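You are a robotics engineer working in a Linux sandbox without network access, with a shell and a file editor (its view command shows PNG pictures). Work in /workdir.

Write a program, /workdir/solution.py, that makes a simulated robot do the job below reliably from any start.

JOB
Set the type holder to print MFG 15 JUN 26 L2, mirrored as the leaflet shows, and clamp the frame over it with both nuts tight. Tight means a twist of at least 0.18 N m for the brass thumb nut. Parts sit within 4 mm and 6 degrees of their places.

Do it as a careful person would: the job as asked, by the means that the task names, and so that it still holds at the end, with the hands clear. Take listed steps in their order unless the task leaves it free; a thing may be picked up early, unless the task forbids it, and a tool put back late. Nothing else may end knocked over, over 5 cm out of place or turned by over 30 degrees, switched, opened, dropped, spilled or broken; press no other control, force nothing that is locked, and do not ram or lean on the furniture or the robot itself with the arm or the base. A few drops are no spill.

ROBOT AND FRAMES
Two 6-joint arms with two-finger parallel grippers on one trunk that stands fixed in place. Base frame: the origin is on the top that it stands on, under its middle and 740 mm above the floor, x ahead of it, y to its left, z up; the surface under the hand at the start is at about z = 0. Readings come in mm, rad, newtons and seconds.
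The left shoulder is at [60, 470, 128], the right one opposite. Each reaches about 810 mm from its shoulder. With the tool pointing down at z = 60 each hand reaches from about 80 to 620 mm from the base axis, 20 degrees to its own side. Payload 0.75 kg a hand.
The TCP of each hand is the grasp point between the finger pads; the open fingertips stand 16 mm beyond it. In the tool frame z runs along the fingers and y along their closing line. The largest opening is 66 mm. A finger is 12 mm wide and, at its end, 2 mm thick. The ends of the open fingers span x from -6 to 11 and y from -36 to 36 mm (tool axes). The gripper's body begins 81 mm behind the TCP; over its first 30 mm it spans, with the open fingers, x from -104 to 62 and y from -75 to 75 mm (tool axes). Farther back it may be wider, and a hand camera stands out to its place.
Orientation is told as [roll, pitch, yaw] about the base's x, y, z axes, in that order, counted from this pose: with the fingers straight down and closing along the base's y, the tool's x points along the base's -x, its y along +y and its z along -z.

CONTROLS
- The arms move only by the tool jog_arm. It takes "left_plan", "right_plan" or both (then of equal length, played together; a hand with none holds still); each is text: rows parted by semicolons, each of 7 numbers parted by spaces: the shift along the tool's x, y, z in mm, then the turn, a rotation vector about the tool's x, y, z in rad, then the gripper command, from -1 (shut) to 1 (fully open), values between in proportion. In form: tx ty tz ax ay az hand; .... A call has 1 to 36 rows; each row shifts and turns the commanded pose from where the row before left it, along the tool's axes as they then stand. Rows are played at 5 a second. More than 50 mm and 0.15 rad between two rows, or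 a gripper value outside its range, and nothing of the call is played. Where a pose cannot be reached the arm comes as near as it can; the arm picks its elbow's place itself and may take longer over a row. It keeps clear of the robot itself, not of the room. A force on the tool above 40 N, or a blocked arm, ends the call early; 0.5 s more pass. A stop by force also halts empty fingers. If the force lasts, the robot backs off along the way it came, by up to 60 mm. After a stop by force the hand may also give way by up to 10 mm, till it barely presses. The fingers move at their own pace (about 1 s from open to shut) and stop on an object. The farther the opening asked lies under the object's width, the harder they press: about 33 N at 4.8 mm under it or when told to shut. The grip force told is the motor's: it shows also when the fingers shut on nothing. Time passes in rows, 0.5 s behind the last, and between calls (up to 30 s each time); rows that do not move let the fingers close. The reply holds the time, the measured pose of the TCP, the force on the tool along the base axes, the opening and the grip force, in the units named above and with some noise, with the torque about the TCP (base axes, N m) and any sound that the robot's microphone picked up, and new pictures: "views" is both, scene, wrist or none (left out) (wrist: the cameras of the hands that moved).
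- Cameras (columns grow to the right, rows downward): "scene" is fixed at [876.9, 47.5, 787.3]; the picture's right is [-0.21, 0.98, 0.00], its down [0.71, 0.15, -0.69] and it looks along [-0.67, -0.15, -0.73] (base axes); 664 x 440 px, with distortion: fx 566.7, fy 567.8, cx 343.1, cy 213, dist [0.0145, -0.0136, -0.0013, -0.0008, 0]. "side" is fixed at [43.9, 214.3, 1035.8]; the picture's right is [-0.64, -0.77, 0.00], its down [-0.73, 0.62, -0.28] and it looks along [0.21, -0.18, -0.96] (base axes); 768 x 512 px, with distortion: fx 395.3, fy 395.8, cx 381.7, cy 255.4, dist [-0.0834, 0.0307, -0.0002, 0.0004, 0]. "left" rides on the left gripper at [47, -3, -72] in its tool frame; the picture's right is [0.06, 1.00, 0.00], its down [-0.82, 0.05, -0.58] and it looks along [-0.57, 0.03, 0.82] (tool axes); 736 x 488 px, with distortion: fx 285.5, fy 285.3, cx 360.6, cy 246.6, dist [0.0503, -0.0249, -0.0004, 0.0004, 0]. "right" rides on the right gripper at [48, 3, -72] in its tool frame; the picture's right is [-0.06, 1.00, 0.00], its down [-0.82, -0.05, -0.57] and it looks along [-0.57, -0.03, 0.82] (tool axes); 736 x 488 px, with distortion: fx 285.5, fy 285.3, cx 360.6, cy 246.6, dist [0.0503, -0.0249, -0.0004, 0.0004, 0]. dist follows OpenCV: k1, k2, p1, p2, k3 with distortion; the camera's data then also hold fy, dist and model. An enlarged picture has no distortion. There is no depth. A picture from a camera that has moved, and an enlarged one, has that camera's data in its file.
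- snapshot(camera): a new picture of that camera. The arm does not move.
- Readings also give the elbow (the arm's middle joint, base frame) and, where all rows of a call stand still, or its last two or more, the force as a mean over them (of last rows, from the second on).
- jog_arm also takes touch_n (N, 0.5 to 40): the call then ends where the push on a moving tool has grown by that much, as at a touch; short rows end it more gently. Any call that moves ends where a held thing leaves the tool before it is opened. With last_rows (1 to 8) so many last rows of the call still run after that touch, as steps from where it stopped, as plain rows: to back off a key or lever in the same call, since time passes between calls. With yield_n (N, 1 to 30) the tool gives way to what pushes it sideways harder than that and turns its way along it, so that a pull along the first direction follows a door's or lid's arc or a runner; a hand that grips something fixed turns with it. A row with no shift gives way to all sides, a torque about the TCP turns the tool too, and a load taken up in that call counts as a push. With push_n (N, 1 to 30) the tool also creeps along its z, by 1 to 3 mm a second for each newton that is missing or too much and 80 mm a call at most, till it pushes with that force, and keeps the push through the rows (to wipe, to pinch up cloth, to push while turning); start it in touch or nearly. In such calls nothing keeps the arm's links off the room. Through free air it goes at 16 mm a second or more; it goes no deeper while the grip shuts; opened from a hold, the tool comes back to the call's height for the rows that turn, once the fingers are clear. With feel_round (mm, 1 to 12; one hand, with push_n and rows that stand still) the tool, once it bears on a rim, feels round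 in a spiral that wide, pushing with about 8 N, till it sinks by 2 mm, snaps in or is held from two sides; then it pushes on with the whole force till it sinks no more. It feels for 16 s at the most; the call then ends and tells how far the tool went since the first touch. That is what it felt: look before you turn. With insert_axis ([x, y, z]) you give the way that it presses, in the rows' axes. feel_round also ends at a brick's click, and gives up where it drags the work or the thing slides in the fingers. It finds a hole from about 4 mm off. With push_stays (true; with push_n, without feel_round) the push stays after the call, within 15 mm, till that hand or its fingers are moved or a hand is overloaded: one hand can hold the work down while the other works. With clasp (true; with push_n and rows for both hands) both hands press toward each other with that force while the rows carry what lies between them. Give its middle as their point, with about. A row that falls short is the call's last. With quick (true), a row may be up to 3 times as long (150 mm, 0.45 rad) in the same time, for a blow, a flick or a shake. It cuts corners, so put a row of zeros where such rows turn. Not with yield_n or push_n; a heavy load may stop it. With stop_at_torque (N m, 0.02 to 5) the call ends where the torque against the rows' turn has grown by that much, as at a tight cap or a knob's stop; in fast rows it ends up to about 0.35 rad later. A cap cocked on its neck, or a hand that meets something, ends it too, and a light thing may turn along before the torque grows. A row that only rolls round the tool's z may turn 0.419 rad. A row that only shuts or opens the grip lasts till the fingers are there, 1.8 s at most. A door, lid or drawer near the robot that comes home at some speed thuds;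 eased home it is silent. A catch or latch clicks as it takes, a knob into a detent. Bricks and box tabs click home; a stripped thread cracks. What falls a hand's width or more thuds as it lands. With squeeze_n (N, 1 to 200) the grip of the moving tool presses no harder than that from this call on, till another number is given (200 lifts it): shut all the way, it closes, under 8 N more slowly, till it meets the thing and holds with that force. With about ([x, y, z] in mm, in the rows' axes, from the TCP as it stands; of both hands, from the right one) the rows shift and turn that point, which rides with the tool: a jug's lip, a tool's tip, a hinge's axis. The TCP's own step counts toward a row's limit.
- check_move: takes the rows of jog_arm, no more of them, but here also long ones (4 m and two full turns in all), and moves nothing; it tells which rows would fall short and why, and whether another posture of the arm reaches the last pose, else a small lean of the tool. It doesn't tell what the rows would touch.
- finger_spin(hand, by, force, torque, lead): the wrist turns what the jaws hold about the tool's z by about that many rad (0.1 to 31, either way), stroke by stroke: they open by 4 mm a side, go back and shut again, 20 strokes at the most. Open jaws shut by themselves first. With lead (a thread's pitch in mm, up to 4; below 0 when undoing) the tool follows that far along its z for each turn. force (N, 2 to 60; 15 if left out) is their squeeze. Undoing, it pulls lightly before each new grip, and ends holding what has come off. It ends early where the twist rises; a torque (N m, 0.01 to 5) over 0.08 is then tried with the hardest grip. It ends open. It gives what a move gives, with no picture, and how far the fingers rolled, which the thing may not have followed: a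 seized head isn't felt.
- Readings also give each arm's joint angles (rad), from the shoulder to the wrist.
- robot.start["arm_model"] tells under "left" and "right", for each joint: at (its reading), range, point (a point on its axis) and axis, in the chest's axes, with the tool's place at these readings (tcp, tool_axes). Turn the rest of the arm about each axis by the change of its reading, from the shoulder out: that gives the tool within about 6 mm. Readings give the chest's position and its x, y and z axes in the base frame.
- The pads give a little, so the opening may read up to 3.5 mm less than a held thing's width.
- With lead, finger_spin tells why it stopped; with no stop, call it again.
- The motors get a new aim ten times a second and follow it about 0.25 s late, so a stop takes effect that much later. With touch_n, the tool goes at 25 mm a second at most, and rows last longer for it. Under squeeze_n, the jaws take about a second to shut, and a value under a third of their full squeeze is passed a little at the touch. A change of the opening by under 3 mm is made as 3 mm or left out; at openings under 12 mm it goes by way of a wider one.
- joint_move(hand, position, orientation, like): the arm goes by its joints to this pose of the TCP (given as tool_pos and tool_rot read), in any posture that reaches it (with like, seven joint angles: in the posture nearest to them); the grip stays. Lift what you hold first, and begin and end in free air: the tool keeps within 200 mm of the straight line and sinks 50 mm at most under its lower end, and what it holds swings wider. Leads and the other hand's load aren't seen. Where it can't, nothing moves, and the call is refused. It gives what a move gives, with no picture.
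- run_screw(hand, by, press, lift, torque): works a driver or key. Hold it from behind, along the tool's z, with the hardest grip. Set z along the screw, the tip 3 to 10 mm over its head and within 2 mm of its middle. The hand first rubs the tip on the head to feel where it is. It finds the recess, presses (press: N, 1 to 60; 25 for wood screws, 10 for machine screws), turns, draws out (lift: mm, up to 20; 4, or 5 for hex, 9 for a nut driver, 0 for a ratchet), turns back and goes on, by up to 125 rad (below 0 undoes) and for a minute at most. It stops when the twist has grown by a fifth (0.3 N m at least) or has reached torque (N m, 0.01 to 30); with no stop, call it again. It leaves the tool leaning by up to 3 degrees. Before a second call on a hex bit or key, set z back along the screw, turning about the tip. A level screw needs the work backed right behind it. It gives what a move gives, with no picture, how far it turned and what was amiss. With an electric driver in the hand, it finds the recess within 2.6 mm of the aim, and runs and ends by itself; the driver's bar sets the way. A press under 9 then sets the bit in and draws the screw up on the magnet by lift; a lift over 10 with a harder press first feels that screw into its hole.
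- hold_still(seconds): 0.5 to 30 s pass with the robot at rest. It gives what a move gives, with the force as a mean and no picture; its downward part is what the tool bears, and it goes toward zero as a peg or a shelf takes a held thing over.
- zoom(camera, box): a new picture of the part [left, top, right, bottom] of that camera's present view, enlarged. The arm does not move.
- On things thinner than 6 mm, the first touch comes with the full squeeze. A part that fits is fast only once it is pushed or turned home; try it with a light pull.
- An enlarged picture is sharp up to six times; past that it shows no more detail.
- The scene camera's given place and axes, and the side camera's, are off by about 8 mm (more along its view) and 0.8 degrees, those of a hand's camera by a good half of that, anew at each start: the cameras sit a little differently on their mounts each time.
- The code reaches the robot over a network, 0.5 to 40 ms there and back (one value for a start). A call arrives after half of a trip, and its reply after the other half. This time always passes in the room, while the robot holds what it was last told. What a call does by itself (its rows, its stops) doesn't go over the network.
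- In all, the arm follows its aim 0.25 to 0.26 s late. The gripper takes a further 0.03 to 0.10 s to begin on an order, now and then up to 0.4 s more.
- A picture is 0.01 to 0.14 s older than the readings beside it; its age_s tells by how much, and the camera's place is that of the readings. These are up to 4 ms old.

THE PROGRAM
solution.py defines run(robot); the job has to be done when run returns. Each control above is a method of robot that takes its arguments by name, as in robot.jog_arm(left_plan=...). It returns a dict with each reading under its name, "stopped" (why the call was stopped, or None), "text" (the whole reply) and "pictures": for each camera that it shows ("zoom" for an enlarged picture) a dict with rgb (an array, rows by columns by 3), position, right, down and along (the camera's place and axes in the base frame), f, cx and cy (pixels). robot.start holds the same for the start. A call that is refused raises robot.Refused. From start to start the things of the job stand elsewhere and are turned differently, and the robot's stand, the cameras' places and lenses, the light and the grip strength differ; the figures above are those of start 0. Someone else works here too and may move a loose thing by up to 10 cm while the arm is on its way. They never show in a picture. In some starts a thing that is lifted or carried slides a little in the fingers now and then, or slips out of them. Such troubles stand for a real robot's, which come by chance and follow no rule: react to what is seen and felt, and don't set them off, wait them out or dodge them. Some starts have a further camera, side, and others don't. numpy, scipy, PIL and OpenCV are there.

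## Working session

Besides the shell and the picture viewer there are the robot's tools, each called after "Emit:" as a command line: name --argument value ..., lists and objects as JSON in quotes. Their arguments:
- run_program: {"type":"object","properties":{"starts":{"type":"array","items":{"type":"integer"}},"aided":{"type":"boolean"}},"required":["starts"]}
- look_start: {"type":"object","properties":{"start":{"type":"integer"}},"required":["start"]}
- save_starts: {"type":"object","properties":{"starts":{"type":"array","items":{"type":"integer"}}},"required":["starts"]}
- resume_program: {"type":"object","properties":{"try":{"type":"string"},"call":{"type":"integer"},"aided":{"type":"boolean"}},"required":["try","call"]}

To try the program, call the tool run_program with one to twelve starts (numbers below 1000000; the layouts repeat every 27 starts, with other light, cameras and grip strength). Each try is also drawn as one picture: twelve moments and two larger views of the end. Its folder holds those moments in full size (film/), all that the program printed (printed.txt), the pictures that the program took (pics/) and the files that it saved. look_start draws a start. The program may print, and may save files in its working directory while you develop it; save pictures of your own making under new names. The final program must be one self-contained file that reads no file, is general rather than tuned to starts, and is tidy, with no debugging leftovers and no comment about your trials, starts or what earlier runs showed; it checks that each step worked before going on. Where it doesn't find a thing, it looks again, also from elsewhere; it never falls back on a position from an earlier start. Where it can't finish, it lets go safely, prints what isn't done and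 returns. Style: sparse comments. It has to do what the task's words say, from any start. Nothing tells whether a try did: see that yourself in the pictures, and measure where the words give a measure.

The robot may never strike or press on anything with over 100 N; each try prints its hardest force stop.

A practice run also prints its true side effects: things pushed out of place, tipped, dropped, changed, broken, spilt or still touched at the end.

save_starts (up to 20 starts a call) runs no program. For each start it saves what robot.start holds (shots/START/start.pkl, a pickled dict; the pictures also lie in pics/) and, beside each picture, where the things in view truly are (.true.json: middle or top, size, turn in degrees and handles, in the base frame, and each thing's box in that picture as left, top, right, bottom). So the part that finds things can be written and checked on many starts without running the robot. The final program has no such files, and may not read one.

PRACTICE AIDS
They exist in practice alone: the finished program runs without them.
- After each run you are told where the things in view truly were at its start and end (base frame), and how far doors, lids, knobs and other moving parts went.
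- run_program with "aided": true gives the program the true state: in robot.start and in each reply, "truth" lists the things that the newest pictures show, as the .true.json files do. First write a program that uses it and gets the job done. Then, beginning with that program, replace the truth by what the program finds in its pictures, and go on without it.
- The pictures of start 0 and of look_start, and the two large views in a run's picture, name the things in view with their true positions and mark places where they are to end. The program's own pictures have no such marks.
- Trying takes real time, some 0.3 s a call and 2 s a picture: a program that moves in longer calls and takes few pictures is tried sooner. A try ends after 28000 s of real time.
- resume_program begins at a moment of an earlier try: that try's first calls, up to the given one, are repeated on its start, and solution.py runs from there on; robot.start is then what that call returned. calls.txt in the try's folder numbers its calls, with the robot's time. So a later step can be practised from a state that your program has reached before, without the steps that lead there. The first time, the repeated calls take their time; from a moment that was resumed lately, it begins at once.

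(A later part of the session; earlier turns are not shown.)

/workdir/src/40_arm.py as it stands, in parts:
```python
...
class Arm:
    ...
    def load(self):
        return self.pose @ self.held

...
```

```bash
cd /workdir && cat src/70_frame.py src/80_nuts.py src/90_run.py
```

```text
class Framer:
    """Lays the frame over the line with the right hand."""

    OPEN, CARRY = 66.0, 120.0

    def __init__(self, bench):
        self.bench, self.arm = bench, bench.right
        self.rest = None

    def locate(self):
        bench = self.bench
        spots = [fit.pose[:2, 3] for fit in map(find_frame, bench.fixed_pictures()) if fit]
        for x, y in [spot for spot in spots if spot[1] < 0][:1] + [(300, -310), (200, -240), (400, -270), (260, -140)]:
            fit = find_frame(bench.overview(self.arm, x - 10, max(y, -330), 260), 0.04)
            if fit:
                return self.arm.level_by(fit.pose)
        raise Trouble("the frame wasn't found")

    def measure(self, guess, spread):
        fit = Fit(self.arm.look(), frame_edges, guess, spread).search()
        if fit.score < 0.55 or fit.count < 60:
            raise Trouble("the frame wasn't seen clearly")
        return fit.pose

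    def pick(self):
        arm, bench = self.arm, self.bench
        arm.opening = self.OPEN
        T = self.locate()
        T = T @ flat(0, 0, 0, np.pi * (abs(wrap(yaw_of(T) - yaw_of(bench.holder))) > np.pi / 2))
        holds = [pointing((0, 0, -FRAME_THICKNESS - 2.5), yaw, tilt) @ pose(-FINGERTIP)
                 for tilt in (0, -0.15, 0.15, -0.3, 0.3) for yaw in (np.pi, 0)]
        hold = next((hold for hold in holds if arm.reaches(bench.in_holder(0, 0, 20) @ hold, bend=0.9)
                     and bench.can_take(arm, T @ hold, self.CARRY)), None)
        if hold is None:
            raise Trouble("the frame is out of reach")
        bench.travel(arm, shifted(T @ hold, Z * 75), self.CARRY, 6)
        T = arm.level_by(self.measure(T, [8, 8, 6, 0.03, 0.03, 0.04]))
        arm.settle(shifted(T @ hold, Z * 25), 2.5, 2)
        T = self.measure(T, [2, 2, 2, 0.01, 0.01, 0.01])
        self.rest = T if self.rest is None else self.rest
        return self.check_held(bench.take(arm, T @ hold, T))

    def check_held(self, held):
        arm = self.arm
        if not 35 < arm.width < 43:
            raise Trouble("the frame isn't in the fingers")
        held = inv(arm.pose) @ self.measure(arm.pose @ held, [3, 1, 3, 0.02, 0.05, 0.02])
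        if carry(inv(held), FINGERTIP)[2] > 0.3 - FRAME_THICKNESS:
            raise Trouble("the frame has slid to the fingertips")
        return held

    def lay(self, held):
        """Dips one bar beside the line, brings it against the type and feels for the studs."""
        arm, bench = self.arm, self.bench

        def at(u, v, height, roll=0.0):
            return bench.in_holder(u, v, height) @ pose(turn=rot(X * roll)) @ pose(Z * FRAME_THICKNESS) @ inv(held)

        def height():
            return carry(inv(bench.holder) @ arm.pose @ held, (0, 0, -FRAME_THICKNESS))[2]

        def sight(spread):
            bench.sight_holder(arm, spread, *(carry(arm.pose @ held, bar) for bar in frame_bars()),
                               model=line_edges(bench.row))

        bench.travel(arm, at(0, -50, 55), self.CARRY, 8, step=20)
        held = self.check_held(held)
        sight(6)
        arm.settle(at(1.3, -32, 32), 2.5, 2, step=12)
        sight(2)
        arm.settle(at(1.3, -2.5, 27, 0.2), 1.5, 3, step=8)
        held = self.check_held(held)
        sight(1.5)
        arm.settle(at(1.3, -2.5, 22, 0.2), 1.2, 3, step=5)
        arm.move(at(1.3, -2.5, 12, 0.2), step=2.5)
        arm.move(at(1.3, 3.5, 12, 0.2), at(1.3, 3.5, 11.5), at(1.3, 0, 11), step=2.5)
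        for u in (0.5, -2, -5, 0, 3, 6):
            level = min(height(), STUD_HEIGHT) - 4
            arm.move(at(u, -4, level), at(u, 4, level), at(u, 0, level), at(u / 2, 0, level - 4), step=2)
            if height() < 10.5:
                arm.move(at(0, -2, 3), at(0, 2, 0), at(0, 0, -3), step=2.5)
            if height() < 5:
                break
        else:
            arm.move(at(0, 0, 35), step=6)
            return False
        arm.move(at(0, 0, height()), step=2.5)
        arm.grip(54)
        arm.rise(70)
        return True

    def seated(self):
        """Whether the frame is seen to lie on the holder's top."""
        arm, bench = self.arm, self.bench
        bench.above_holder(arm)
        bench.sight_holder(arm, 6, model=line_edges(bench.row, holder_base))
        picture = arm.look(bench.holder[:3, 3], 210)
        holder = Fit(picture, line_edges(bench.row, holder_base), bench.holder, [1, 1, 1, 0.01, 0.01, 0.01]).refine().pose
        fit = Fit(picture, frame_edges, holder @ pose(Z * (FRAME_THICKNESS + 3)), [3, 2, 6, 0.02, 0.04, 0.02],
                  free=picture.without(*bench.row_bodies())).search()
        ends = carry(inv(holder) @ fit.pose, [(u, 0, -FRAME_THICKNESS) for u in (-STUD_AT, STUD_AT)])
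        return fit.score > 0.5 and (abs(ends - [(-STUD_AT, 0, 0), (STUD_AT, 0, 0)]) < (2.5, 2, 4)).all()

    def fit_frame(self):
        if self.rest is None:
            self.bench.take_bearings(self.arm)
            self.bench.read_line(self.arm)
        elif self.seated():
            return
        held = self.pick()
        if not (any(self.lay(held) for _ in range(3)) and self.seated()):
            raise Trouble("the frame isn't down over the studs")


class Fitter:
    """Screws the nuts down, each with the arm on its side."""

    OPEN, CARRY, STROKE = 44.0, 110.0, 4.5
    # A weak grip slips round the nut before the higher twist is reached.
    SEATING, TWISTS = 0.13, (0.27, 0.27, 0.27, 0.2, 0.2, 0.14, 0.14)

    def __init__(self, bench):
        self.bench = bench
        self.loose, self.threaded, self.tried = [], set(), set()

    def survey(self, wanted):
        """Looks the table over till so many loose nuts are known, each with the picture that shows it."""
        bench, self.loose = self.bench, []
        x, y = bench.holder[:2, 3]
        views = [(bench.right, x - 5, y - 50, 240), (bench.right, 210, -280, 300), (bench.right, 70, -220, 270),
                 (bench.right, 370, -280, 280), (bench.right, 130, -90, 260), (bench.right, x + 70, y - 60, 250),
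                 (bench.left, x - 20, y + 130, 250), (bench.left, 80, 200, 270), (bench.left, 330, 250, 280)]
        for arm, *view in views:
            picture = bench.overview(arm, *view)
            for rough in find_nuts(picture):
                if all(norm((rough.pose - T)[:2, 3]) > 24 for T, _ in self.loose):
                    for fit in find_nuts(arm.look(rough.pose[:3, 3], 110)):
                        if norm((fit.pose - rough.pose)[:2, 3]) < 10 and bench.beside_holder(fit.pose):
                            self.loose.append((pose((*rough.pose[:2, 3], NUT_HEIGHT)), picture))
            if len(self.loose) >= wanted:
                return
        if not self.loose:
            raise Trouble("no loose nut was found")

    @staticmethod
    def hold(yaw, tilt=0.0):
        """The hand's pose in a nut's frame, with the nut's middle between the fingertips."""
        return pointing((0, 0, -NUT_HEIGHT / 2), yaw, tilt) @ pose((3 - 6 * abs(tilt)) * Z - FINGERTIP)

    def best_hold(self, arm, T, picture, tilts, bend=0.8):
        """The hold that leaves the most room for the fingers and the hand, if there is one."""
        green, wall = picture.tint(GREEN), self.bench.wall(picture, T)
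        landing = np.array([(x, side * y, 0) for x in (-3, 10) for y in (21, 27, 33) for side in (-1, 1)])
        holds = []
        for tilt in tilts:
            for yaw in np.arange(24) * np.pi / 12:
                grasp = T @ self.hold(yaw, tilt)
                spots = picture.pixels(carry(grasp, landing) * (1, 1, 0))
                bare = np.where(picture.shows(spots), picture.sample(spots, green) > 0.06, 0.7).mean()
                room = self.bench.clearance(grasp, self.OPEN, wall)
                if room > 2:
                    holds.append((min(room, 22) + 50 * bare - 25 * abs(tilt) + 2 * np.cos(yaw - arm.easy_yaw), yaw, tilt))
        return next((self.hold(yaw, tilt) for _, yaw, tilt in sorted(holds, reverse=True)
                     if self.bench.can_take(arm, T @ self.hold(yaw, tilt), self.CARRY, bend)), None)

    def pick(self, arm, T, hold):
        arm.opening = self.OPEN
        self.bench.travel(arm, shifted(T @ hold, Z * 70), self.CARRY, 6)
        fit = min(find_nuts(arm.look(T[:3, 3], 140)), key=lambda fit: norm((fit.pose - T)[:2, 3]), default=None)
        if fit is None or norm((fit.pose - T)[:2, 3]) > 30:
            raise Trouble("the nut isn't where it was")
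        T = pose(fit.pose[:3, 3])
        arm.settle(shifted(T @ hold, Z * 24), 2.5, 2)
        fit = Fit(arm.look(carry(T, (0, 0, -5)), 90), nut_edges, T, [3, 3, 3, 0.01, 0.01, 1e-4]).search(3)
        if fit.score < 0.4:
            raise Trouble("the nut wasn't seen clearly")
        T = pose(fit.pose[:3, 3])
        self.bench.take(arm, T @ hold, T)
        self.check_held(arm, hold)

    @staticmethod
    def check_held(arm, hold):
        if not 21.5 < arm.width < 28:
            raise Trouble("the nut isn't in the fingers")
        picture = arm.look(carry(arm.load, (0, 0, -5)), 90)
        if arm.measure_load(picture, nut_edges, [2, 1.5, 2, 0.03, 0.03, 1e-4]) < 0.4:
            raise Trouble("the nut isn't seen in the fingers")
        slide = carry(inv(arm.held), FINGERTIP) - carry(hold, FINGERTIP)
        if abs(slide).max() > 5.5 or norm(np.cross(arm.held[:3, 2], hold[2, :3])) > 0.12:
            raise Trouble("the nut has slid in the fingers")

    def relay(self, arm, T, picture):
        """Brings a nut to where this arm can take it upright."""
        bench = self.bench
        leans = (-0.2, 0.2, -0.4, 0.4, -0.6, 0.6)
        for carrier, tilts in ((bench.other(arm), [0]), (arm, leans), (bench.other(arm), leans)):
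            bench.clear_for(carrier)
            hold = self.best_hold(carrier, T, picture, tilts)
            if hold is not None:
                break
        else:
            raise Trouble("a nut is out of reach")
        tilt = -np.arcsin(hold[2, 0])
        aim = np.array([170, 0 if carrier is not arm else arm.chain.shoulder[1] * 0.4])
        for x in (150, bench.holder[0, 3] + 60):
            view = bench.overview(carrier, x, aim[1] + carrier.chain.shoulder[1] * 0.1)
            spots = bench.bare_spots(view, 36)
            for spot in spots[np.argsort(np.linalg.norm((spots - aim) * (0.5, 1), axis=1))][:90:3]:
                stage = pose((*spot, NUT_HEIGHT))
                if arm.reaches(stage @ self.hold(arm.easy_yaw), bend=0.95):
                    landing = self.best_hold(carrier, stage, view, [tilt])
                    if landing is not None and bench.clearance(stage @ self.hold(0), self.OPEN, 999) > 8:
                        self.pick(carrier, T, hold)
                        bench.put_down(carrier, stage @ landing, self.CARRY)
                        return stage, view
        raise Trouble("there is no room to hand a nut over")

    def start_thread(self, arm, stud, hold):
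        """Sets the nut on the stud, gives it its first turn and tries it with a light pull."""
        bench, top = self.bench, stud[:3, 3]
        yaw = min((0, np.pi), key=lambda yaw: (arm.chain.wound(arm.joints_for(pointing(top + 20 * Z, yaw))) + 2.6) % (2 * np.pi))

        def at(back, height):
            return pointing(top + Z * height, yaw) @ pose(-X * back - point)

        point = carry(arm.held, (0, 0, -NUT_HEIGHT))
        bench.travel(arm, at(22, 50), self.CARRY, 8, step=25)
        self.check_held(arm, hold)
        point = carry(arm.held, (0, 0, -NUT_HEIGHT))
        bench.sight_holder(arm, 6, carry(arm.load, nut_corners()), model=line_edges(bench.row, framed_edges))
        arm.settle(at(20, 15), 2.5, 2, step=10)
        nut = carry(arm.load, nut_corners())
        bench.sight_holder(arm, 2, nut, model=line_edges(bench.row, framed_edges))
        picture = arm.look(top, 60)
        fit = Fit(picture, stud_edges, stud, [1.5, 1.5, 0.3, 1e-4, 1e-4, 1e-4], free=picture.without(nut)).search(3)
        if fit.score > 0.4:
            arm.correct(stud @ inv(fit.pose))
        arm.settle(at(0, 11), 1.5, 2, step=8)
        arm.settle(at(0, 3.5), 0.9, 4, step=5)
        origin, arm.origin = arm.origin, None
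        arm.move(at(0, -5), step=2)
        arm.spin(top - 5 * Z, point, min(2.7 - arm.chain.wound(arm.joints), self.STROKE), wobble=3)
        arm.move(pose(top + 8 * Z - arm.pose[:3, :3] @ point, arm.pose[:3, :3]), step=4)
        if not 21.5 < arm.width < 28:
            raise Trouble("the nut left the fingers")
        if carry(arm.pose, point)[2] - top[2] > 3:
            arm.origin = origin
            return False
        arm.move(pose(top - 2 * Z - arm.pose[:3, :3] @ point, arm.pose[:3, :3]), step=4)
        return True

    def stroke(self, arm, stud, angle, twist):
        """Takes a fresh grip on the nut and turns it by angle or up to that twist. Gives why it stopped."""
        place = stud[:3, 3] - 4 * Z
        arm.grip(38)
        arm.rebase()
        wound = arm.chain.wound(arm.joints)
        arm.spin(place, FINGERTIP, np.clip(wound - 0.3, -self.STROKE / 2, self.STROKE / 2 - angle) - wound)
        arm.settle(pointing(place, yaw_of(arm.pose @ pose(turn=FINGERS_DOWN))) @ pose(-FINGERTIP), 2.2, 2, step=5)
        if not 21.5 < arm.grip(0) < 28:
            self.threaded.discard(arm)
            raise Trouble("the nut isn't on its stud")
        return arm.spin(place, FINGERTIP, angle, stop_at_torque=twist)

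    def run_down(self, arm, stud):
        """Turns the nut till it seats, then in short strokes till it holds against the twist."""
        seatings = 0
        for _ in range(18):
            if self.stroke(arm, stud, self.STROKE, self.SEATING):
                for twist in self.TWISTS:
                    if "torque" in self.stroke(arm, stud, 0.45, twist) and 21.5 < arm.width < 28:
                        return
                seatings += 1
                if seatings == 3:
                    break
        raise Trouble("the nut didn't get tight")

    def nut_gap(self, arm, stud):
        """How far a nut on this stud is seen to stand above the frame; None if there is none."""
        bench, top = self.bench, stud[:3, 3]
        seat = shifted(stud, Z * (FRAME_THICKNESS + NUT_HEIGHT - STUD_HEIGHT))
        bench.clear_for(arm)
        bench.travel(arm, pointing(top + (-35, 0, 75), 0), 125, 8)
        bench.sight_holder(arm, 8, carry(seat, nut_corners()), model=line_edges(bench.row, framed_edges))
        bench.sight_holder(arm, 1, carry(seat, nut_corners()), model=line_edges(bench.row, holder_base))
        picture = arm.look(top, 90)
        for fit in find_nuts(picture, seat[2, 3] - NUT_HEIGHT + 3):
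            ray = fit.pose[:3, 3] - picture.eye
            point = picture.eye + ray * ((top - picture.eye)[:2] @ ray[:2]) / (ray[:2] @ ray[:2])
            if norm((point - top)[:2]) < 5 and -6 < point[2] - seat[2, 3] < 14:
                return point[2] - seat[2, 3]
        return None

    def fetch(self, arm):
        bench = self.bench
        if not self.loose:
            self.survey(2 - len(self.threaded))
        self.loose.sort(key=lambda nut: nut[0][1, 3] * np.sign(arm.chain.shoulder[1]))
        T, picture = self.loose.pop()
        for bend in (0.98, 0.8):
            bench.clear_for(arm)
            hold = self.best_hold(arm, T, picture, [0], bend)
            if hold is not None:
                self.pick(arm, T, hold)
                return hold
            if bend > 0.8:
                T, picture = self.relay(arm, T, picture)
        raise Trouble("the nut is out of reach")

    def fasten(self, arm, u):
        stud = self.bench.in_holder(u, 0, STUD_HEIGHT)
        again = arm in self.tried
        self.tried.add(arm)
        if again:
            self.loose = []
        if again and (self.nut_gap(arm, stud) is not None or arm in self.threaded):
            arm.grip(self.OPEN)
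            for height in (30, 12, -4):
                arm.settle(pointing(stud[:3, 3] + Z * height, 0) @ pose(-FINGERTIP), 2, 3, step=10)
        else:
            hold = self.fetch(arm)
            if not any(self.start_thread(arm, stud, hold) for _ in range(4)):
                raise Trouble("the nut didn't take on its stud")
        self.threaded.add(arm)
        self.run_down(arm, stud)
        arm.grip(38)
        arm.rise(60)
        gap = self.nut_gap(arm, stud)
        if gap is None or gap > 5:
            raise Trouble("the nut isn't down on the frame")


def persist(bench, step, tries=6):
    """Repeats a step till it works. Tells whether it did."""
    for bench.setbacks in range(tries):
        try:
            if bench.problem:
                bench.free_hands()
            step()
            bench.problem = None
            return True
        except Exception as error:
            bench.problem = error
    return False


def run(robot):
    bench = Bench(robot)
    compositor, framer, fitter = Compositor(bench), Framer(bench), Fitter(bench)
    steps = [("finding the holder", bench.prepare),
             *((f"setting {name}", partial(compositor.step, k)) for k, name in enumerate(LINE)),
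             ("laying the frame", framer.fit_frame)]
    nuts = [(f"tightening the {arm.side} nut", partial(fitter.fasten, arm, u))
            for arm, u in ((bench.right, STUD_AT), (bench.left, -STUD_AT))]
    for k, (_, step) in enumerate(steps):
        if not persist(bench, step):
            print(f"Stopped: {bench.problem}. Not done: {', '.join(name for name, _ in steps[k:] + nuts)}.")
            break
    else:
        for name, step in nuts:
            if not persist(bench, step):
                print(f"Not done: {name}: {bench.problem}.")
    if not persist(bench, bench.withdraw):
        print(f"The hands may not be clear: {bench.problem}.")
```

```bash
cd /workdir && cat dev/debug.py dev/resume.py dev/lib.py dev/build.py dev/lg.sh dev/sub.py tmp/cat.py; ls dev tmp runs | head -150
```

```text
import pickle,os,sys,time
np.set_printoptions(precision=1,suppress=True,linewidth=200)
os.makedirs('ov',exist_ok=True);_log=open('log.txt','w',buffering=1);_n=[0];_B=[];_M=[]
def log(*a): print(*a,file=_log)
def _where():
    f=sys._getframe(2);out=[]
    while f and len(out)<2:
        if f.f_code.co_name not in('_move','_search','search','<lambda>','<listcomp>','_grip','grip','measure'):out.append(f.f_code.co_name)
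        f=f.f_back
    return '<'.join(out)
def _pp(T): return f'{T[:3,3]} {np.degrees(rotvec(T))}'
_om=Arm.move
def _move(self,*stops,**k):
    q0=self.present();err=None
    try: stop=_om(self,*stops,**k)
    except OutOfReach: raise
    except Trouble as e: stop,err=str(e),e
    ok=not stop;goal=self.chain.forward(self.goal)
    miss=self.reading[:3,3]-goal[:3,3];r=np.degrees(rotvec(self.reading[:3,:3]@goal[:3,:3].T))
    log(f"{self.reply['clock']:.0f} {self.side[0]} {_where()} at{self.pose[:3,3]} miss{miss}{r} F{self.force} w{self.width} g{self.reply[self.side+'_finger_force']:.0f}",'' if ok else 'STOP '+str(self.reply['stopped'])[:110]+f" M{self.reply[self.side+'_moment']}",*[l for l in self.reply['text'].split('\n') if not l.startswith(('left_','right_','chest','clock','left joints','right joints'))])
    if not ok and not k.get('stop_at_torque'): print(f"{self.reply['clock']:.0f} {_where()} {str(self.reply['stopped']).split(':')[-1][:40] if 'left the' not in str(self.reply['stopped']) else 'SLIP'} {self.pose[:3,3].round()}")
    if err: raise err
    return stop
Arm.move=_move
_os=Fit.search
def _search(self,*a,**k):
    _os(self,*a,**k);p=self.picture;_n[0]+=1;w=_where()
    if not w.startswith('calibrate'):
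        im=p.rgb[:,:,::-1].copy();im[self.free==0]//=2
        try:
            for q in self.points(self.change,600)[1]: cv2.circle(im,(int(q[0]*16),int(q[1]*16)),14,(255,0,255),-1,cv2.LINE_AA,4)
        except Exception: pass
        cv2.imwrite(f'ov/{_n[0]:03d}.jpg',im,[1,88])
        log(f"   fit{_n[0]} {w} s{self.score:.2f} n{self.count} d{self.change[:3]}{np.degrees(self.change[3:])} e{self.error[:3]}",'H:'+_pp(inv(_B[0].holder)@self.pose) if _B and _B[0].holder is not None and 'sight' not in w else '')
    return self
Fit.search=_search
_ob=Bench.__init__
def _bi(self,r): _ob(self,r);_B.append(self)
Bench.__init__=_bi
_ot=Trouble.__init__
def _ti(self,*a): _ot(self,*a);log('!!',*a)
Trouble.__init__=_ti
import traceback
_op=persist
def persist(bench,step,tries=6):
    def wrapped():
        log('##',getattr(step,'func',step).__name__,getattr(step,'args',[''])[-1])
        try: step()
        except Exception as e:
            print(f"{max(bench.left.reply['clock'],bench.right.reply['clock']):.0f} {type(e).__name__ if not isinstance(e,Trouble) else ''} {str(e)[:60] if 'left the tool' not in str(e) else ''}")
            log(traceback.format_exc() if not isinstance(e,Trouble) else '!!! '+str(e));raise
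    r=_op(bench,wrapped,tries)
    pickle.dump((bench.holder,bench.row,[(a.offset,a.lean,a.mount) for a in(bench.left,bench.right)]),open(f'state{len(bench.row)}.pkl','wb'))
    return r
_og=Fitter.nut_gap
def _ng(s,*a):
    g=_og(s,*a);log('gap',g);return g
Fitter.nut_gap=_ng
for _c in (Compositor,Framer,Fitter):
    def _w(o):
        def check_held(s,*a):
            h=o(s,*a);log('   held',h[:3,3],np.degrees(rotvec(h[:3,:3]@a[-1][:3,:3].T)));return h
        return check_held
    _c.check_held=_w(_c.check_held)
import pickle,os,re
class Wrap:
    def __init__(s,robot):
        s._r=robot;n=int(re.search(r'start(\d+)',os.getcwd()).group(1))
        s.start=dict(pickle.load(open(f'/workdir/shots/{n}/start.pkl','rb')))
        s.start.update({k:v for k,v in robot.hold_still(seconds=0.5).items() if k.startswith(('left_','right_'))})
    def __getattr__(s,k): return getattr(s._r,k)
def resumed(robot):
    w=Wrap(robot);b=Bench(w)
    for a in (b.left,b.right):
        width=a.width;a.width=66;a.calibrate(Picture(w.start['pictures'][a.side]));a.width=width
    return b
def keep(b):
    pickle.dump((b.holder,b.row,[(a.offset,a.lean,a.mount) for a in(b.left,b.right)]),open('state.pkl','wb'))
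def restore(b,path):
    b.holder,b.row,arms=pickle.load(open(path,'rb'))
    for a,(a_o,a_l,a_m) in zip((b.left,b.right),arms): a.offset,a.lean,a.mount=a_o,a_l,a_m
import glob,pickle,json,sys,time
for _f in sorted(glob.glob('/workdir/src/*.py')): exec(compile(open(_f).read(),_f,'exec'))
np.set_printoptions(precision=2,suppress=True,linewidth=200)
def loadpic(path):
    d=json.load(open(path[:-4]+'.json')); d['rgb']=cv2.imread(path)[:,:,::-1].copy(); return d
def readpose(r,h): return pose(r[h+'_tool_pos'],Rotation.from_euler('xyz',r[h+'_tool_rot']).as_matrix()@FINGERS_DOWN)
def overlay(pic,items,im=None,col=(0,0,255)):
    if im is None:
        im=pic.rgb[:,:,::-1].copy()
    for model,T in items:
        for e in np.array(model(carry(inv(T),pic.eye)),float):
            P=carry(T,e[0]+(e[1]-e[0])*np.linspace(0,1,8)[:,None]);P=P[carry(inv(pic.camera),P)[:,2]>5]
            if len(P)>1: cv2.polylines(im,[np.round(np.clip(pic.pixels(P),-3000,3000)*16).astype(np.int32)],False,col,1,cv2.LINE_AA,4)
    return im
def tile(ims,cols,sc=1,out='/workdir/tmp/a.png',labels=None):
    ims=[cv2.resize(i,None,fx=sc,fy=sc,interpolation=cv2.INTER_AREA if sc<1 else cv2.INTER_CUBIC) for i in ims]
    H=max(i.shape[0] for i in ims);W=max(i.shape[1] for i in ims);rows=(len(ims)+cols-1)//cols
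    c=np.zeros((rows*H,cols*W,3),np.uint8)
    for k,i in enumerate(ims):
        i=np.ascontiguousarray(i)
        if labels: cv2.putText(i,str(labels[k]),(3,14),0,0.45,(0,255,255),1)
        c[k//cols*H:k//cols*H+i.shape[0],k%cols*W:k%cols*W+i.shape[1]]=i
    cv2.imwrite(out,c)
import glob,sys
s=''.join(open(f).read() for f in sorted(glob.glob('/workdir/src/*.py')))
for f in sys.argv[1:]: s+='\n\n'+open(f).read()
open('/workdir/solution.py','w').write(s)
#!/bin/bash
# lg.sh run from to : compact log between clock times
awk -v a=$2 -v b=$3 '/^[0-9]+ /{t=$1} t>=a&&t<=b' runs/$1/log.txt | sed 's/ e\[[^]]*\]//; s/\]\[[^]]*\] F/] F/; s/<<genexpr>//; s/ g[0-9]* *$//; s/stopped in row [0-9]* ([a-z]* hand): //; s/; the commanded pose[^M]*//; s/ *stops so far.*//; s/\[ */[/g' | tr -s ' ' | cut -c1-${4:-130}
def sub(p,*pairs):
    s=open(p).read()
    for a,b in pairs:
        assert a in s,(p,a)
        s=s.replace(a,b)
    open(p,'w').write(s)
import sys,cv2,numpy as np
# usage: cat.py out cols scale files...
out,cols,sc=sys.argv[1],int(sys.argv[2]),float(sys.argv[3])
ims=[]
for f in sys.argv[4:]:
    rot=f.endswith(':r')
    if rot:f=f[:-2]
    im=cv2.imread(f)
    if rot: im=im[::-1,::-1].copy()
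    im=cv2.resize(im,None,fx=sc,fy=sc,interpolation=cv2.INTER_AREA if sc<1 else cv2.INTER_CUBIC)
    cv2.putText(im,f.split('/')[-1][:-4],(3,14),0,0.5,(0,255,255),1)
    ims.append(im)
H=max(i.shape[0] for i in ims);W=max(i.shape[1] for i in ims)
rows=(len(ims)+cols-1)//cols
c=np.zeros((rows*H,cols*W,3),np.uint8)
for k,i in enumerate(ims): c[k//cols*H:k//cols*H+i.shape[0],k%cols*W:k%cols*W+i.shape[1]]=i
cv2.imwrite(out,c)
dev:
build.py
debug.py
e1.py
e2.py
e3.py
e4.py
e5.py
e6.py
e7.py
e8.py
e9.py
f1.py
f2.py
j1.py
k1.py
lg.sh
lib.py
m1.py
m2.py
m3.py
m4.py
m5.py
m6.py
m7.py
map.py
meas.py
n1.py
resume.py
s1.py
s2.py
s3.py
s4.py
sub.py
t1.py
t2.py
t3.py
x0.py

runs:
002_start1
004_start0
005_start0
006_start0
007_start0
008_start0
009_start1
009_start11
009_start16
009_start7
010_start0
011_start11
012_start16
013_start11
014_start0
014_start11
014_start16
015_start0
016_start0
017_start0
018_start0
019_start0
020_start0
021_start0
022_start0
023_start1
023_start3
023_start5
023_start6
024_start3
025_start3
026_start1
026_start5
026_start6
027_start12
027_start14
027_start19
027_start22
027_start26
027_start33
027_start7
027_start9
028_start7
029_start7
030_start0
030_start10
030_start11
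030_start13
030_start15
030_start16
030_start19
030_start2
030_start26
030_start4
030_start7
030_start8

tmp:
a.png
ax.pkl
b.png
c.png
cat.py
d0.png
d1.png
d2.png
d3.png
ed1.py
ed2.py
ed3.py
ed4.py
ed5.py
glyphs.pkl
glyphs.txt
hold.pkl
hold2.pkl
holders.pkl
line3.pkl
line6.pkl
m0.png
m1.png
m2.png
mont.py
p00.png
p01.png
p02.png
p03.png
p04.png
p05.png
p06.png
p07.png
p08.png
p09.png
p10.png
p11.png
p12.png
p13.png
p14.png
p15.png
p16.png
p17.png
p18.png
p19.png
p20.png
p21.png
p22.png
p23.png
p24.png
p25.png
p26.png
```

View /workdir/start0/pics/000_scene.png

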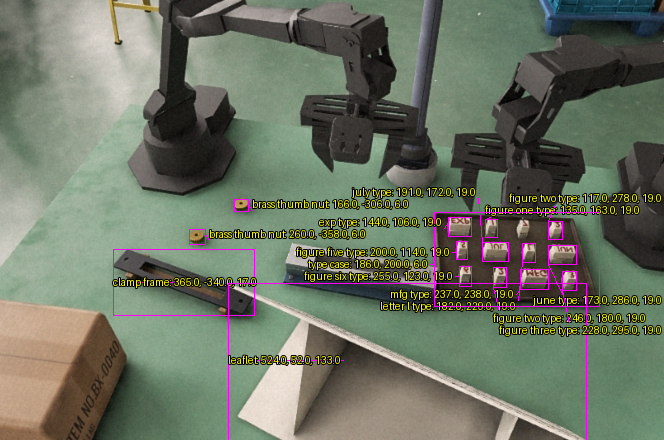

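```bash
cd /workdir && ls shots/26 shots/26/pics; cat shots/26/pics/*scene*.true.json | python3 -c "
import json,sys
d=json.load(sys.stdin)
for t in (d if isinstance(d,list) else d.get('things',d)): print(t)
" | cut -c1-220 | head -40; dev/lg.sh 030_start8 0 9999 | grep -n "##" 
```

```text
shots/26:
pics
start.pkl

shots/26/pics:
000_left.json
000_left.png
000_left.true.json
000_right.json
000_right.png
000_right.true.json
000_scene.json
000_scene.png
000_scene.true.json
000_side.json
000_side.png
000_side.true.json
{'name': 'mfg type', 'centre': [263.0, 264.0, 19.0], 'size': [36.0, 22.0, 30.0], 'yaw': -91.0, 'tilt': 0, 'foot_top_z': [4.0, 34.0], 'box': [172, 301, 201, 332]}
{'name': 'figure one type', 'centre': [149.0, 209.0, 19.0], 'size': [14.0, 22.0, 30.0], 'yaw': -91.0, 'tilt': 0, 'foot_top_z': [4.0, 34.0], 'box': [256, 319, 272, 342]}
{'name': 'figure five type', 'centre': [204.0, 149.0, 19.0], 'size': [14.0, 22.0, 30.0], 'yaw': -91.0, 'tilt': 0, 'foot_top_z': [4.0, 34.0], 'box': [258, 281, 274, 302]}
{'name': 'june type', 'centre': [208.0, 323.0, 19.0], 'size': [36.0, 22.0, 30.0], 'yaw': -91.0, 'tilt': 0, 'foot_top_z': [4.0, 34.0], 'box': [161, 342, 194, 377]}
{'name': 'figure two type', 'centre': [152.0, 325.0, 19.0], 'size': [14.0, 22.0, 30.0], 'yaw': -91.0, 'tilt': 0, 'foot_top_z': [4.0, 34.0], 'box': [193, 367, 213, 394]}
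{'name': 'figure six type', 'centre': [260.0, 148.0, 19.0], 'size': [14.0, 22.0, 30.0], 'yaw': -91.0, 'tilt': 0, 'foot_top_z': [4.0, 34.0], 'box': [236, 266, 251, 286]}
{'name': 'letter l type', 'centre': [207.0, 265.0, 19.0], 'size': [14.0, 22.0, 30.0], 'yaw': -91.0, 'tilt': 0, 'foot_top_z': [4.0, 34.0], 'box': [201, 323, 219, 346]}
{'name': 'figure two type', 'centre': [261.0, 206.0, 19.0], 'size': [14.0, 22.0, 30.0], 'yaw': -91.0, 'tilt': 0, 'foot_top_z': [4.0, 34.0], 'box': [208, 285, 224, 306]}
{'name': 'clamp frame', 'centre': [303.0, -351.0, 17.0], 'size': [252.0, 40.0, 5.0], 'yaw': -107.0, 'tilt': 0, 'foot_top_z': [14.0, 19.0], 'box': [338, 133, 434, 173]}
{'name': 'brass thumb nut', 'centre': [82.0, -243.0, 6.0], 'size': [26.0, 26.0, 11.0], 'yaw': 131.0, 'tilt': 0, 'foot_top_z': [0.0, 11.0], 'box': [441, 207, 447, 215]}
{'name': 'brass thumb nut', 'centre': [448.0, -322.0, 6.0], 'size': [26.0, 26.0, 11.0], 'yaw': -6.0, 'tilt': 0, 'foot_top_z': [0.0, 11.0], 'box': [327, 137, 337, 145]}
{'name': 'leaflet', 'centre': [511.0, -56.0, 133.0], 'size': [420.0, 193.0, 265.0], 'yaw': -93.0, 'tilt': 0, 'foot_top_z': [0.0, 265.0], 'box': [127, 34, 331, 246]}
{'name': 'july type', 'centre': [205.0, 207.0, 19.0], 'size': [36.0, 22.0, 30.0], 'yaw': -91.0, 'tilt': 0, 'foot_top_z': [4.0, 34.0], 'box': [226, 297, 253, 328]}
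{'name': 'figure three type', 'centre': [264.0, 322.0, 19.0], 'size': [14.0, 22.0, 30.0], 'yaw': -91.0, 'tilt': 0, 'foot_top_z': [4.0, 34.0], 'box': [145, 327, 164, 351]}
{'name': 'type case', 'centre': [206.0, 236.0, 6.0], 'size': [260.0, 190.0, 12.0], 'yaw': -91.0, 'tilt': 0, 'foot_top_z': [0.0, 12.0], 'box': [119, 257, 326, 425]}
{'name': 'exp type', 'centre': [148.0, 151.0, 19.0], 'size': [36.0, 22.0, 30.0], 'yaw': -91.0, 'tilt': 0, 'foot_top_z': [4.0, 34.0], 'box': [278, 293, 304, 324]}
1:## prepare 
12:## step 0
52:## step 1
85:## step 2
114:## step 3
144:## step 4
172:## step 5
202:## step 6
233:## step 7
278:## fit_frame 
405:## fit_frame 
446:## fit_frame 
497:## fasten 112.0
584:## fasten -112.0
658:## withdraw 
```

```bash
cd /workdir && dev/lg.sh 030_start8 0 9999 150 | sed -n 278,445p | grep -v "^ fit.*sight\|settle<" | cut -c1-120 | head -130
```

```text
## fit_frame 
318 l travel<park at[249.7 328. 240.7] miss[-0.3 -2. 0.7] F[3.4 -4. 2.5] w27.9
321 r travel<above_holder at[232.3 -102.4 189.4] miss[-3. -0.1 -0.6] F[-1.4 -7.9 -3.1] w66.0
 fit82 read_line<fit_frame s0.92 n366 d[-0.3 0.1 -0. ][0.2 -0. -0. ] H:[-0.3 0.1 -0. ] [0.2 -0. -0. ]
 fit83 read_line<fit_frame s0.97 n102 d[0.2 -0.5 -0. ][-0. 0. 0.] H:[61.1 -0.4 -12. ] [0.2 -0. 0. ]
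 fit84 read_line<fit_frame s1.00 n20 d[1. 0.1 0. ][0. -0. 0.1] H:[36.1 0.2 -12. ] [0.2 -0. 0.1]
 fit85 read_line<fit_frame s1.00 n29 d[-0.1 0.1 0. ][0. -0. -0.] H:[22.2 0.2 -12. ] [0.2 -0. -0. ]
 fit86 read_line<fit_frame s0.93 n85 d[-0.2 0.2 0. ][0. 0. 0.1] H:[-2.7 0.3 -12. ] [0.2 -0. 0.1]
 fit87 read_line<fit_frame s1.00 n29 d[-0.1 0.1 0. ][0. 0. -0.] H:[-27.7 0.2 -12.1] [0.2 -0. -0. ]
 fit88 read_line<fit_frame s0.92 n24 d[0.6 0. -0. ][-0. 0. 0.1] H:[-41.7 0.1 -12.1] [0.2 -0. 0.1]
 fit89 read_line<fit_frame s1.00 n28 d[1. -0.1 -0. ][0. -0. 0.2] H:[-55.6 -0. -12.1] [0.2 -0. 0.2]
 fit90 read_line<fit_frame s1.00 n30 d[-2.6 -0. 0. ][0. 0. 0.1] H:[-69.7 0.1 -12.1] [0.2 -0. 0.1]
 fit91 find_bar<find_frame s0.89 n141 d[-2.5 1.5 1.2][-0.1 -0.2 2.2] H:[259.4 25.6 -15.8] [-0.1 -0.2 -29.7]
 fit92 find_bar<find_frame s0.94 n148 d[61.5 4.8 9.4][0.1 0.2 2. ] H:[255.8 31. -7.6] [0.1 0.2 -29.8]
 fit93 find_bar<find_frame s0.52 n88 d[8.1 0. 0.4][-0.2 0. 1. ] H:[-260.2 -146.4 -16.6] [-0.2 0. -3.9]
 fit94 find_bar<find_frame s0.54 n89 d[-3.2 -12.6 0.8][0. 0.1 0.9] H:[-288.4 -145.9 -16.2] [0. 0.1 -4. ]
 fit95 find_bar<find_frame s0.37 n60 d[9.8 3.1 -1.6][0. -0.1 0.7] H:[-273.2 12.7 -18.6] [-0. -0.1 -4.2]
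325 r travel<overview at[258.5 -311. 261.4] miss[0.6 -0.1 1.4] F[4.7 5.1 2.6] w66.0
 fit96 find_bar<find_frame s0.90 n228 d[0.6 -0.4 0.2][0.1 0.8 -2.1] H:[249.2 34.5 -16.8] [0.3 0.7 -29.4]
 fit97 find_bar<find_frame s0.68 n194 d[25.2 -1.5 0.1][0.9 0.9 2.4] H:[209.7 57. -16.9] [1.1 0.6 -29.4]
 fit98 find_bar<find_frame s0.63 n171 d[-24. 0.8 0. ][-0.2 0.9 2.4] H:[288.7 12.1 -17. ] [0.1 0.9 -29.4]
329 r travel<pick at[273.8 -300.2 103.3] miss[0.7 0.9 0.6] F[0.7 1. 3.3] w66.0
 fit99 pick<fit_frame s0.84 n234 d[1.2 0.2 -1. ][0.1 0.1 -1.1] H:[250.4 34. -17.9] [0.1 0.1 -30.5]
 fit100 pick<fit_frame s0.91 n253 d[0.1 0.2 0.2][0.4 0.1 -0.4] H:[250.5 34.1 -17.7] [0.4 0. -30.9]
334 r take<pick at[272.4 -303.5 25.4] miss[-0.5 -1.1 -1.4] F[-2.5 -3. 4.8] w39.3
335 r take<pick at[272. -303.2 38.4] miss[-0.9 -0.8 -2.4] F[0.4 -0.8 -5.5] w39.3
 fit101 check_held<check_held s0.88 n236 d[0.2 -0.5 0.4][0.3 0.8 -0.5] H:[250.3 33.2 -5.1] [0.8 0.3 -31. ]
 held [2.8 0.5 7.5] [0.3 -0.8 0.5]
341 r travel<lay at[186.4 -54.2 104.8] miss[0.5 -1.5 1.3] F[0.6 -0.3 2.7] w39.3
 fit102 check_held<check_held s0.77 n207 d[-1.3 0.2 0.5][-0.6 -0.4 0. ] H:[0.3 -49.2 61.8] [0.4 -0.7 -0.6]
 held [1.6 0.3 7. ] [-0.6 0.4 -0. ]
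 fit105 check_held<check_held s0.91 n244 d[0.6 -0.2 -0.1][0.5 0.2 -0. ] H:[2.4 -3.1 31.1] [12. -0. 0.3]
 held [2.2 0.5 7.1] [0.5 -0.2 0. ]
351 r lay at[231.4 -53.5 63.3] miss[0.5 0.9 3.3] F[-0.5 -1.4 5.1] w39.3
356 r lay at[236.1 -50.8 60.8] miss[0.3 3.6 1.7] F[6. 13.2 -2.1] w39.3
360 r lay at[235.1 -50.8 54.8] miss[-0.7 2.6 2. ] F[-0.5 1.9 2. ] w39.3
362 r lay at[235.4 -50.6 54.1] miss[-0.4 2.5 9. ] F[-0.5 -0.1 13.2] w39.0
366 r lay at[236.1 -49.9 54.1] miss[0.3 2.2 8. ] F[1. 2.4 13.4] w39.3
369 r lay at[236. -50.4 54.1] miss[0.2 2.7 9. ] F[-0.7 -1.7 11.3] w39.3
373 r lay at[236.2 -49.2 54.2] miss[0.4 1.4 8.1] F[1. 5.3 6.4] w39.0
375 r lay at[235.8 -49.9 54. ] miss[-0. 3.2 8.9] F[-0.6 -0.7 12.9] w39.0
380 r lay at[235.9 -50.8 54. ] miss[0.1 2.3 8. ] F[-1.2 -2. 11.1] w39.3
382 r lay at[236. -50.5 54. ] miss[0.2 2.6 8.9] F[-1.7 -4.5 12.6] w39.0
386 r lay at[236.3 -51. 54.1] miss[0.5 3.6 8.1] F[-3.8 -7.4 8.4] w39.0
389 r lay at[236.4 -50.3 54.1] miss[0.6 2.8 9. ] F[-0.9 -3.7 13.1] w39.3
394 r lay at[235.1 -51.4 54.1] miss[-0.7 4.7 8. ] F[-2.6 -5.1 7.9] w39.0
396 r lay at[235.7 -50.7 54.1] miss[-0.1 2.4 9. ] F[-1.8 -5.6 11.7] w39.0
398 r lay at[233.7 -52.6 81.2] miss[-2.1 0.5 -1.9] F[0.6 1.7 -6.2] w39.3
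400 r travel<lay at[188.8 -53. 105.5] miss[2.9 -0.3 2. ] F[1.9 0.5 3.4] w39.3
 fit107 check_held<check_held s0.77 n205 d[-1.3 -0. -0.3][-0.2 -5.4 0.1] H:[-1. -47.1 61.6] [0.2 -5. 0.3]
 held [1.6 0.6 7.8] [-0.2 5.4 -0.1]
 fit110 check_held<check_held s0.90 n240 d[-0.3 0.3 0.3][0.2 -0.2 -0.1] H:[1.2 -4. 31.7] [11.6 -0. -0.4]
 held [1.3 0.3 7.5] [0.2 0.2 0.1]
408 r lay at[232. -56.9 63.5] miss[1.3 -0.9 3.1] F[-0.7 -0.1 6.5] w39.3
413 r lay at[235.3 -52.4 63.6] miss[-0.4 3.6 4. ] F[3.5 8.5 -1.6] w39.3
417 r lay at[235.4 -52.5 59.6] miss[-0.3 2.4 5. ] F[0.5 1.3 6.7] w39.0
421 r lay at[235.9 -52.3 54.6] miss[0.3 1.4 3. ] F[2.1 3. 5.3] w39.0
423 r lay at[236. -52.4 54.6] miss[0.3 2.3 9. ] F[1.1 2.3 13.3] w39.0
428 r lay at[236.3 -50.8 54.7] miss[0.7 1.4 8.1] F[3.2 8.4 4.4] w39.0
430 r lay at[236.1 -52.3 54.5] miss[0.4 2.4 8.9] F[0. -1.3 12.9] w39.0
434 r lay at[236.1 -52.3 54.5] miss[0.5 2.4 8. ] F[0.2 1.6 10.1] w39.0
436 r lay at[236. -51.9 54.5] miss[0.3 2.8 8.9] F[1.5 1.4 12.9] w39.0
441 r lay at[235.6 -52.5 54.9] miss[-0.1 3.7 8.4] F[-0.1 0.6 8. ] w39.0
443 r lay at[236.1 -52.3 54.7] miss[0.4 2.4 9.1] F[0.3 -2. 13.9] w39.0
448 r lay at[236. -52.8 54.9] miss[0.3 4.9 8.2] F[-1.4 -2.3 5.5] w39.0
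450 r lay at[236.2 -52.6 54.8] miss[0.5 2.1 9.2] F[0.8 1.2 11.2] w39.0
453 r lay at[233.9 -55.5 82.2] miss[-1.8 -0.8 -1.4] F[1. 1.1 -5.3] w39.0
455 r travel<lay at[186.8 -52.5 105.9] miss[0.9 0.2 2.4] F[0.2 1.2 2.7] w39.0
 fit112 check_held<check_held s0.79 n212 d[-2.9 -0.1 0.1][-0.2 -6.4 -0.1] H:[-3.1 -49.1 62.5] [0.5 -5.9 -0. ]
 held [-0. 0.6 7.4] [-0.2 6.4 0.2]
 fit115 check_held<check_held s0.87 n233 d[1.4 0.4 -0.3][0.8 0.4 -0. ] H:[2.4 -3. 31.7] [12.8 0.5 0.1]
 held [1.3 0.3 7.5] [0.8 -0.4 -0. ]
463 r lay at[230.5 -55.7 63.2] miss[-0.2 0.3 2.7] F[-1. -2.7 5.4] w39.0
468 r lay at[235.8 -52.8 64. ] miss[0. 3.2 4.3] F[4.2 11.4 -0.7] w39.0
472 r lay at[235.2 -52.7 59.2] miss[-0.6 2.2 4.5] F[-1.7 -3.1 2.7] w39.0
476 r lay at[235.9 -52.3 55.5] miss[0.2 1.4 4.3] F[2.6 3.6 9.1] w39.0
478 r lay at[236. -52.5 55.6] miss[0.3 2.2 9.9] F[0.1 -2.5 11.5] w39.0
482 r lay at[236.1 -51. 55.3] miss[0.4 1.2 7.7] F[2.5 5.9 4.9] w39.0
484 r lay at[235.7 -52.3 55.4] miss[-0. 2.4 9.7] F[2.8 1.5 14.5] w39.0
489 r lay at[235.5 -52.7 55.4] miss[-0.2 2. 8. ] F[2.4 3. 10.7] w39.0
491 r lay at[235.2 -52.6 55.4] miss[-0.5 2.1 9.7] F[0.2 -0.4 12. ] w39.0
495 r lay at[235.1 -52.7 55.4] miss[-0.7 3.5 8. ] F[0.5 -1.5 5.9] w39.0
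497 r lay at[236.1 -52.5 55.5] miss[0.4 2.2 9.8] F[1.7 0.3 11. ] w39.0
502 r lay at[235.3 -52.9 55.5] miss[-0.5 4.8 8. ] F[-1. -3.6 4.7] w39.0
504 r lay at[235.7 -52.7 55.3] miss[-0. 2. 9.6] F[0.1 1.7 12.7] w39.0
507 r lay at[232.8 -55.5 82.1] miss[-2.9 -0.8 -1.6] F[0.2 0.3 -6.2] w39.0
!! the frame isn't down over the studs
!!! the frame isn't down over the studs
508 l free_hands<persist at[248.6 330.1 240.4] miss[-1.4 0.1 0.4] F[-1.5 0.5 -1.2] w35.7
512 r travel<put_down at[271.1 -303.3 49.3] miss[0.7 1.1 3.2] F[-0.6 1. 2.7] w39.0
514 r lower<put_down at[271.5 -304.6 41.3] miss[1.2 0.9 0.9] F[0.8 -0.1 3.7] w39.0
516 r lower<put_down at[272.4 -303.9 36.9] miss[2.1 1.6 1.5] F[1.7 -1. 2.3] w39.0
517 r lower<put_down at[272.1 -302.2 32.2] miss[1.8 3.3 1.8] F[1.4 0.1 3.3] w39.0
518 r lower<put_down at[272.2 -302.4 27.5] miss[1.9 3.1 2.1] F[0.8 0.6 3.8] w39.3
519 r lower<put_down at[272.3 -302. 26.4] miss[2. 3.5 6. ] F[-4. -3. 18.3] w39.3
520 r lower<put_down at[272.5 -302.4 26.8] miss[2.2 3.1 1.4] F[0. 1.2 -5. ] w39.3
521 r put_down<free_hands at[272.7 -302.1 27.5] miss[2.4 3.4 2.1] F[0.6 0.5 -4.8] w66.0
523 r rise<put_down at[272.2 -303.3 75.8] miss[-0.5 -1.2 -1.7] F[0.6 -0.2 -4. ] w66.0
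526 r rise<free_hands at[271. -304.2 130.2] miss[-1.2 -0.9 0.2] F[0.5 1.7 -4.3] w66.0
## fit_frame 
528 r travel<above_holder at[234.9 -103. 189. ] miss[-0.5 -0.7 -1. ] F[-3.3 -8.8 -4.1] w66.0
 fit118 seated<fit_frame s0.58 n181 d[-6.6 -3.9 10.5][0.5 0. -0.1] H:[-6.7 -4. 19. ] [0.8 -0.1 -0.1]
 fit119 find_bar<find_frame s0.89 n140 d[-2.1 0.1 1. ][-0.1 -0.2 -1.9] H:[255. 28.2 -16. ] [-0.1 -0.2 -29.2]
 fit120 find_bar<find_frame s0.90 n144 d[64.2 3.6 8.7][0.1 0.2 -2.1] H:[251.7 33.1 -8.3] [0.1 0.2 -29.4]
 fit121 find_bar<find_frame s0.50 n85 d[-14.1 1.3 2.3][-0.2 0.1 0.8] H:[-282.2 -143.2 -14.7] [-0.2 0.1 -4.1]
 fit122 find_bar<find_frame s0.53 n89 d[-14.5 -12.9 1.7][0. 0.1 0.9] H:[-299.6 -145.2 -15.3] [0. 0.1 -4. ]
 fit123 find_bar<find_frame s0.44 n71 d[9.7 3.2 -1.7][-0. -0.1 0.7] H:[-273.4 12.7 -18.7] [-0. -0.1 -4.1]
532 r travel<overview at[266.8 -299. 262.5] miss[2.5 -1.3 2.5] F[3.8 4.5 3.3] w66.0
 fit124 find_bar<find_frame s0.93 n238 d[-2.8 -0.5 -0.5][0. 0.4 -1.7] H:[246.2 36. -17.5] [0.1 0.4 -29.1]
 fit125 find_bar<find_frame s0.71 n167 d[21.4 -2.3 -0.1][0.1 -0. 2.7] H:[206.1 58.3 -17.1] [0.1 -0.1 -29.2]
 fit126 find_bar<find_frame s0.69 n183 d[-26.3 1.2 -3.1][1.3 0.6 2.8] H:[286.9 13.7 -20.1] [1.4 0.3 -29.1]
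535 r travel<pick at[273.7 -298.5 101.9] miss[-0.9 -0.5 -0.1] F[0.6 0. 3. ] w66.0
 fit127 pick<fit_frame s0.95 n268 d[1. 1.2 -0.8][-0.3 0.1 -1.1] H:[247.6 36.5 -18.3] [-0.2 0.2 -30.2]
 fit128 pick<fit_frame s0.99 n279 d[0.2 0. 0.8][0.3 0. -0.4] H:[247.8 36.5 -17.5] [0.3 -0.1 -30.6]
544 r take<pick at[274.9 -301. 26.2] miss[-0.2 -1.3 -0.9] F[5.1 3.3 -0.5] w39.3
545 r take<pick at[274.3 -302.8 39.5] miss[-0.8 -3.1 -1.5] F[0.7 -0.2 -6.2] w39.3
 fit129 check_held<check_held s0.90 n241 d[-0.1 -0.5 -0.7][0.4 0.4 -0.1] H:[250.1 35.5 -4.8] [1.1 0. -31.2]
 held [3. 0.5 8.3] [0.4 -0.4 0.1]
551 r travel<lay at[184.4 -53.1 103. ] miss[-1.5 -0.6 -1.3] F[0.3 -1.6 1.9] w39.3
 fit130 check_held<check_held s0.84 n227 d[-1. 0.3 -3.3][-0.7 -0.4 -0.1] H:[-0.4 -51.1 55.4] [0. -0.6 0.1]
!! the frame has slid to the fingertips
!!! the frame has slid to the fingertips
555 r travel<put_down at[277.4 -300.2 47.1] miss[2.3 -0.5 2.1] F[0.1 0.7 1.8] w39.3
557 r lower<put_down at[275.1 -299.2 40.8] miss[0.4 0.4 0.5] F[0.3 0.1 2.5] w39.3
558 r lower<put_down at[275.1 -299.3 34.6] miss[0.4 0.3 -0.7] F[1.6 -0.1 3.1] w39.3
560 r lower<put_down at[274.5 -297.8 30.2] miss[-0.2 1.8 -0.1] F[0.8 0.4 2.9] w39.3
561 r lower<put_down at[274.7 -297.6 29.5] miss[0. 2. 4.2] F[-1.1 -2.4 17. ] w39.3
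562 r lower<put_down at[275.4 -296.9 29.5] miss[0.7 2.7 1. ] F[-0.4 -0.6 -1.3] w39.3
563 r put_down<free_hands at[275.7 -296.5 29.6] miss[1. 3.1 1.1] F[1. -1.2 -1.8] w66.0
565 r rise<put_down at[274.2 -297.6 76.7] miss[-1.5 -1.1 -2.9] F[0.2 -0.6 -5.4] w66.0
```

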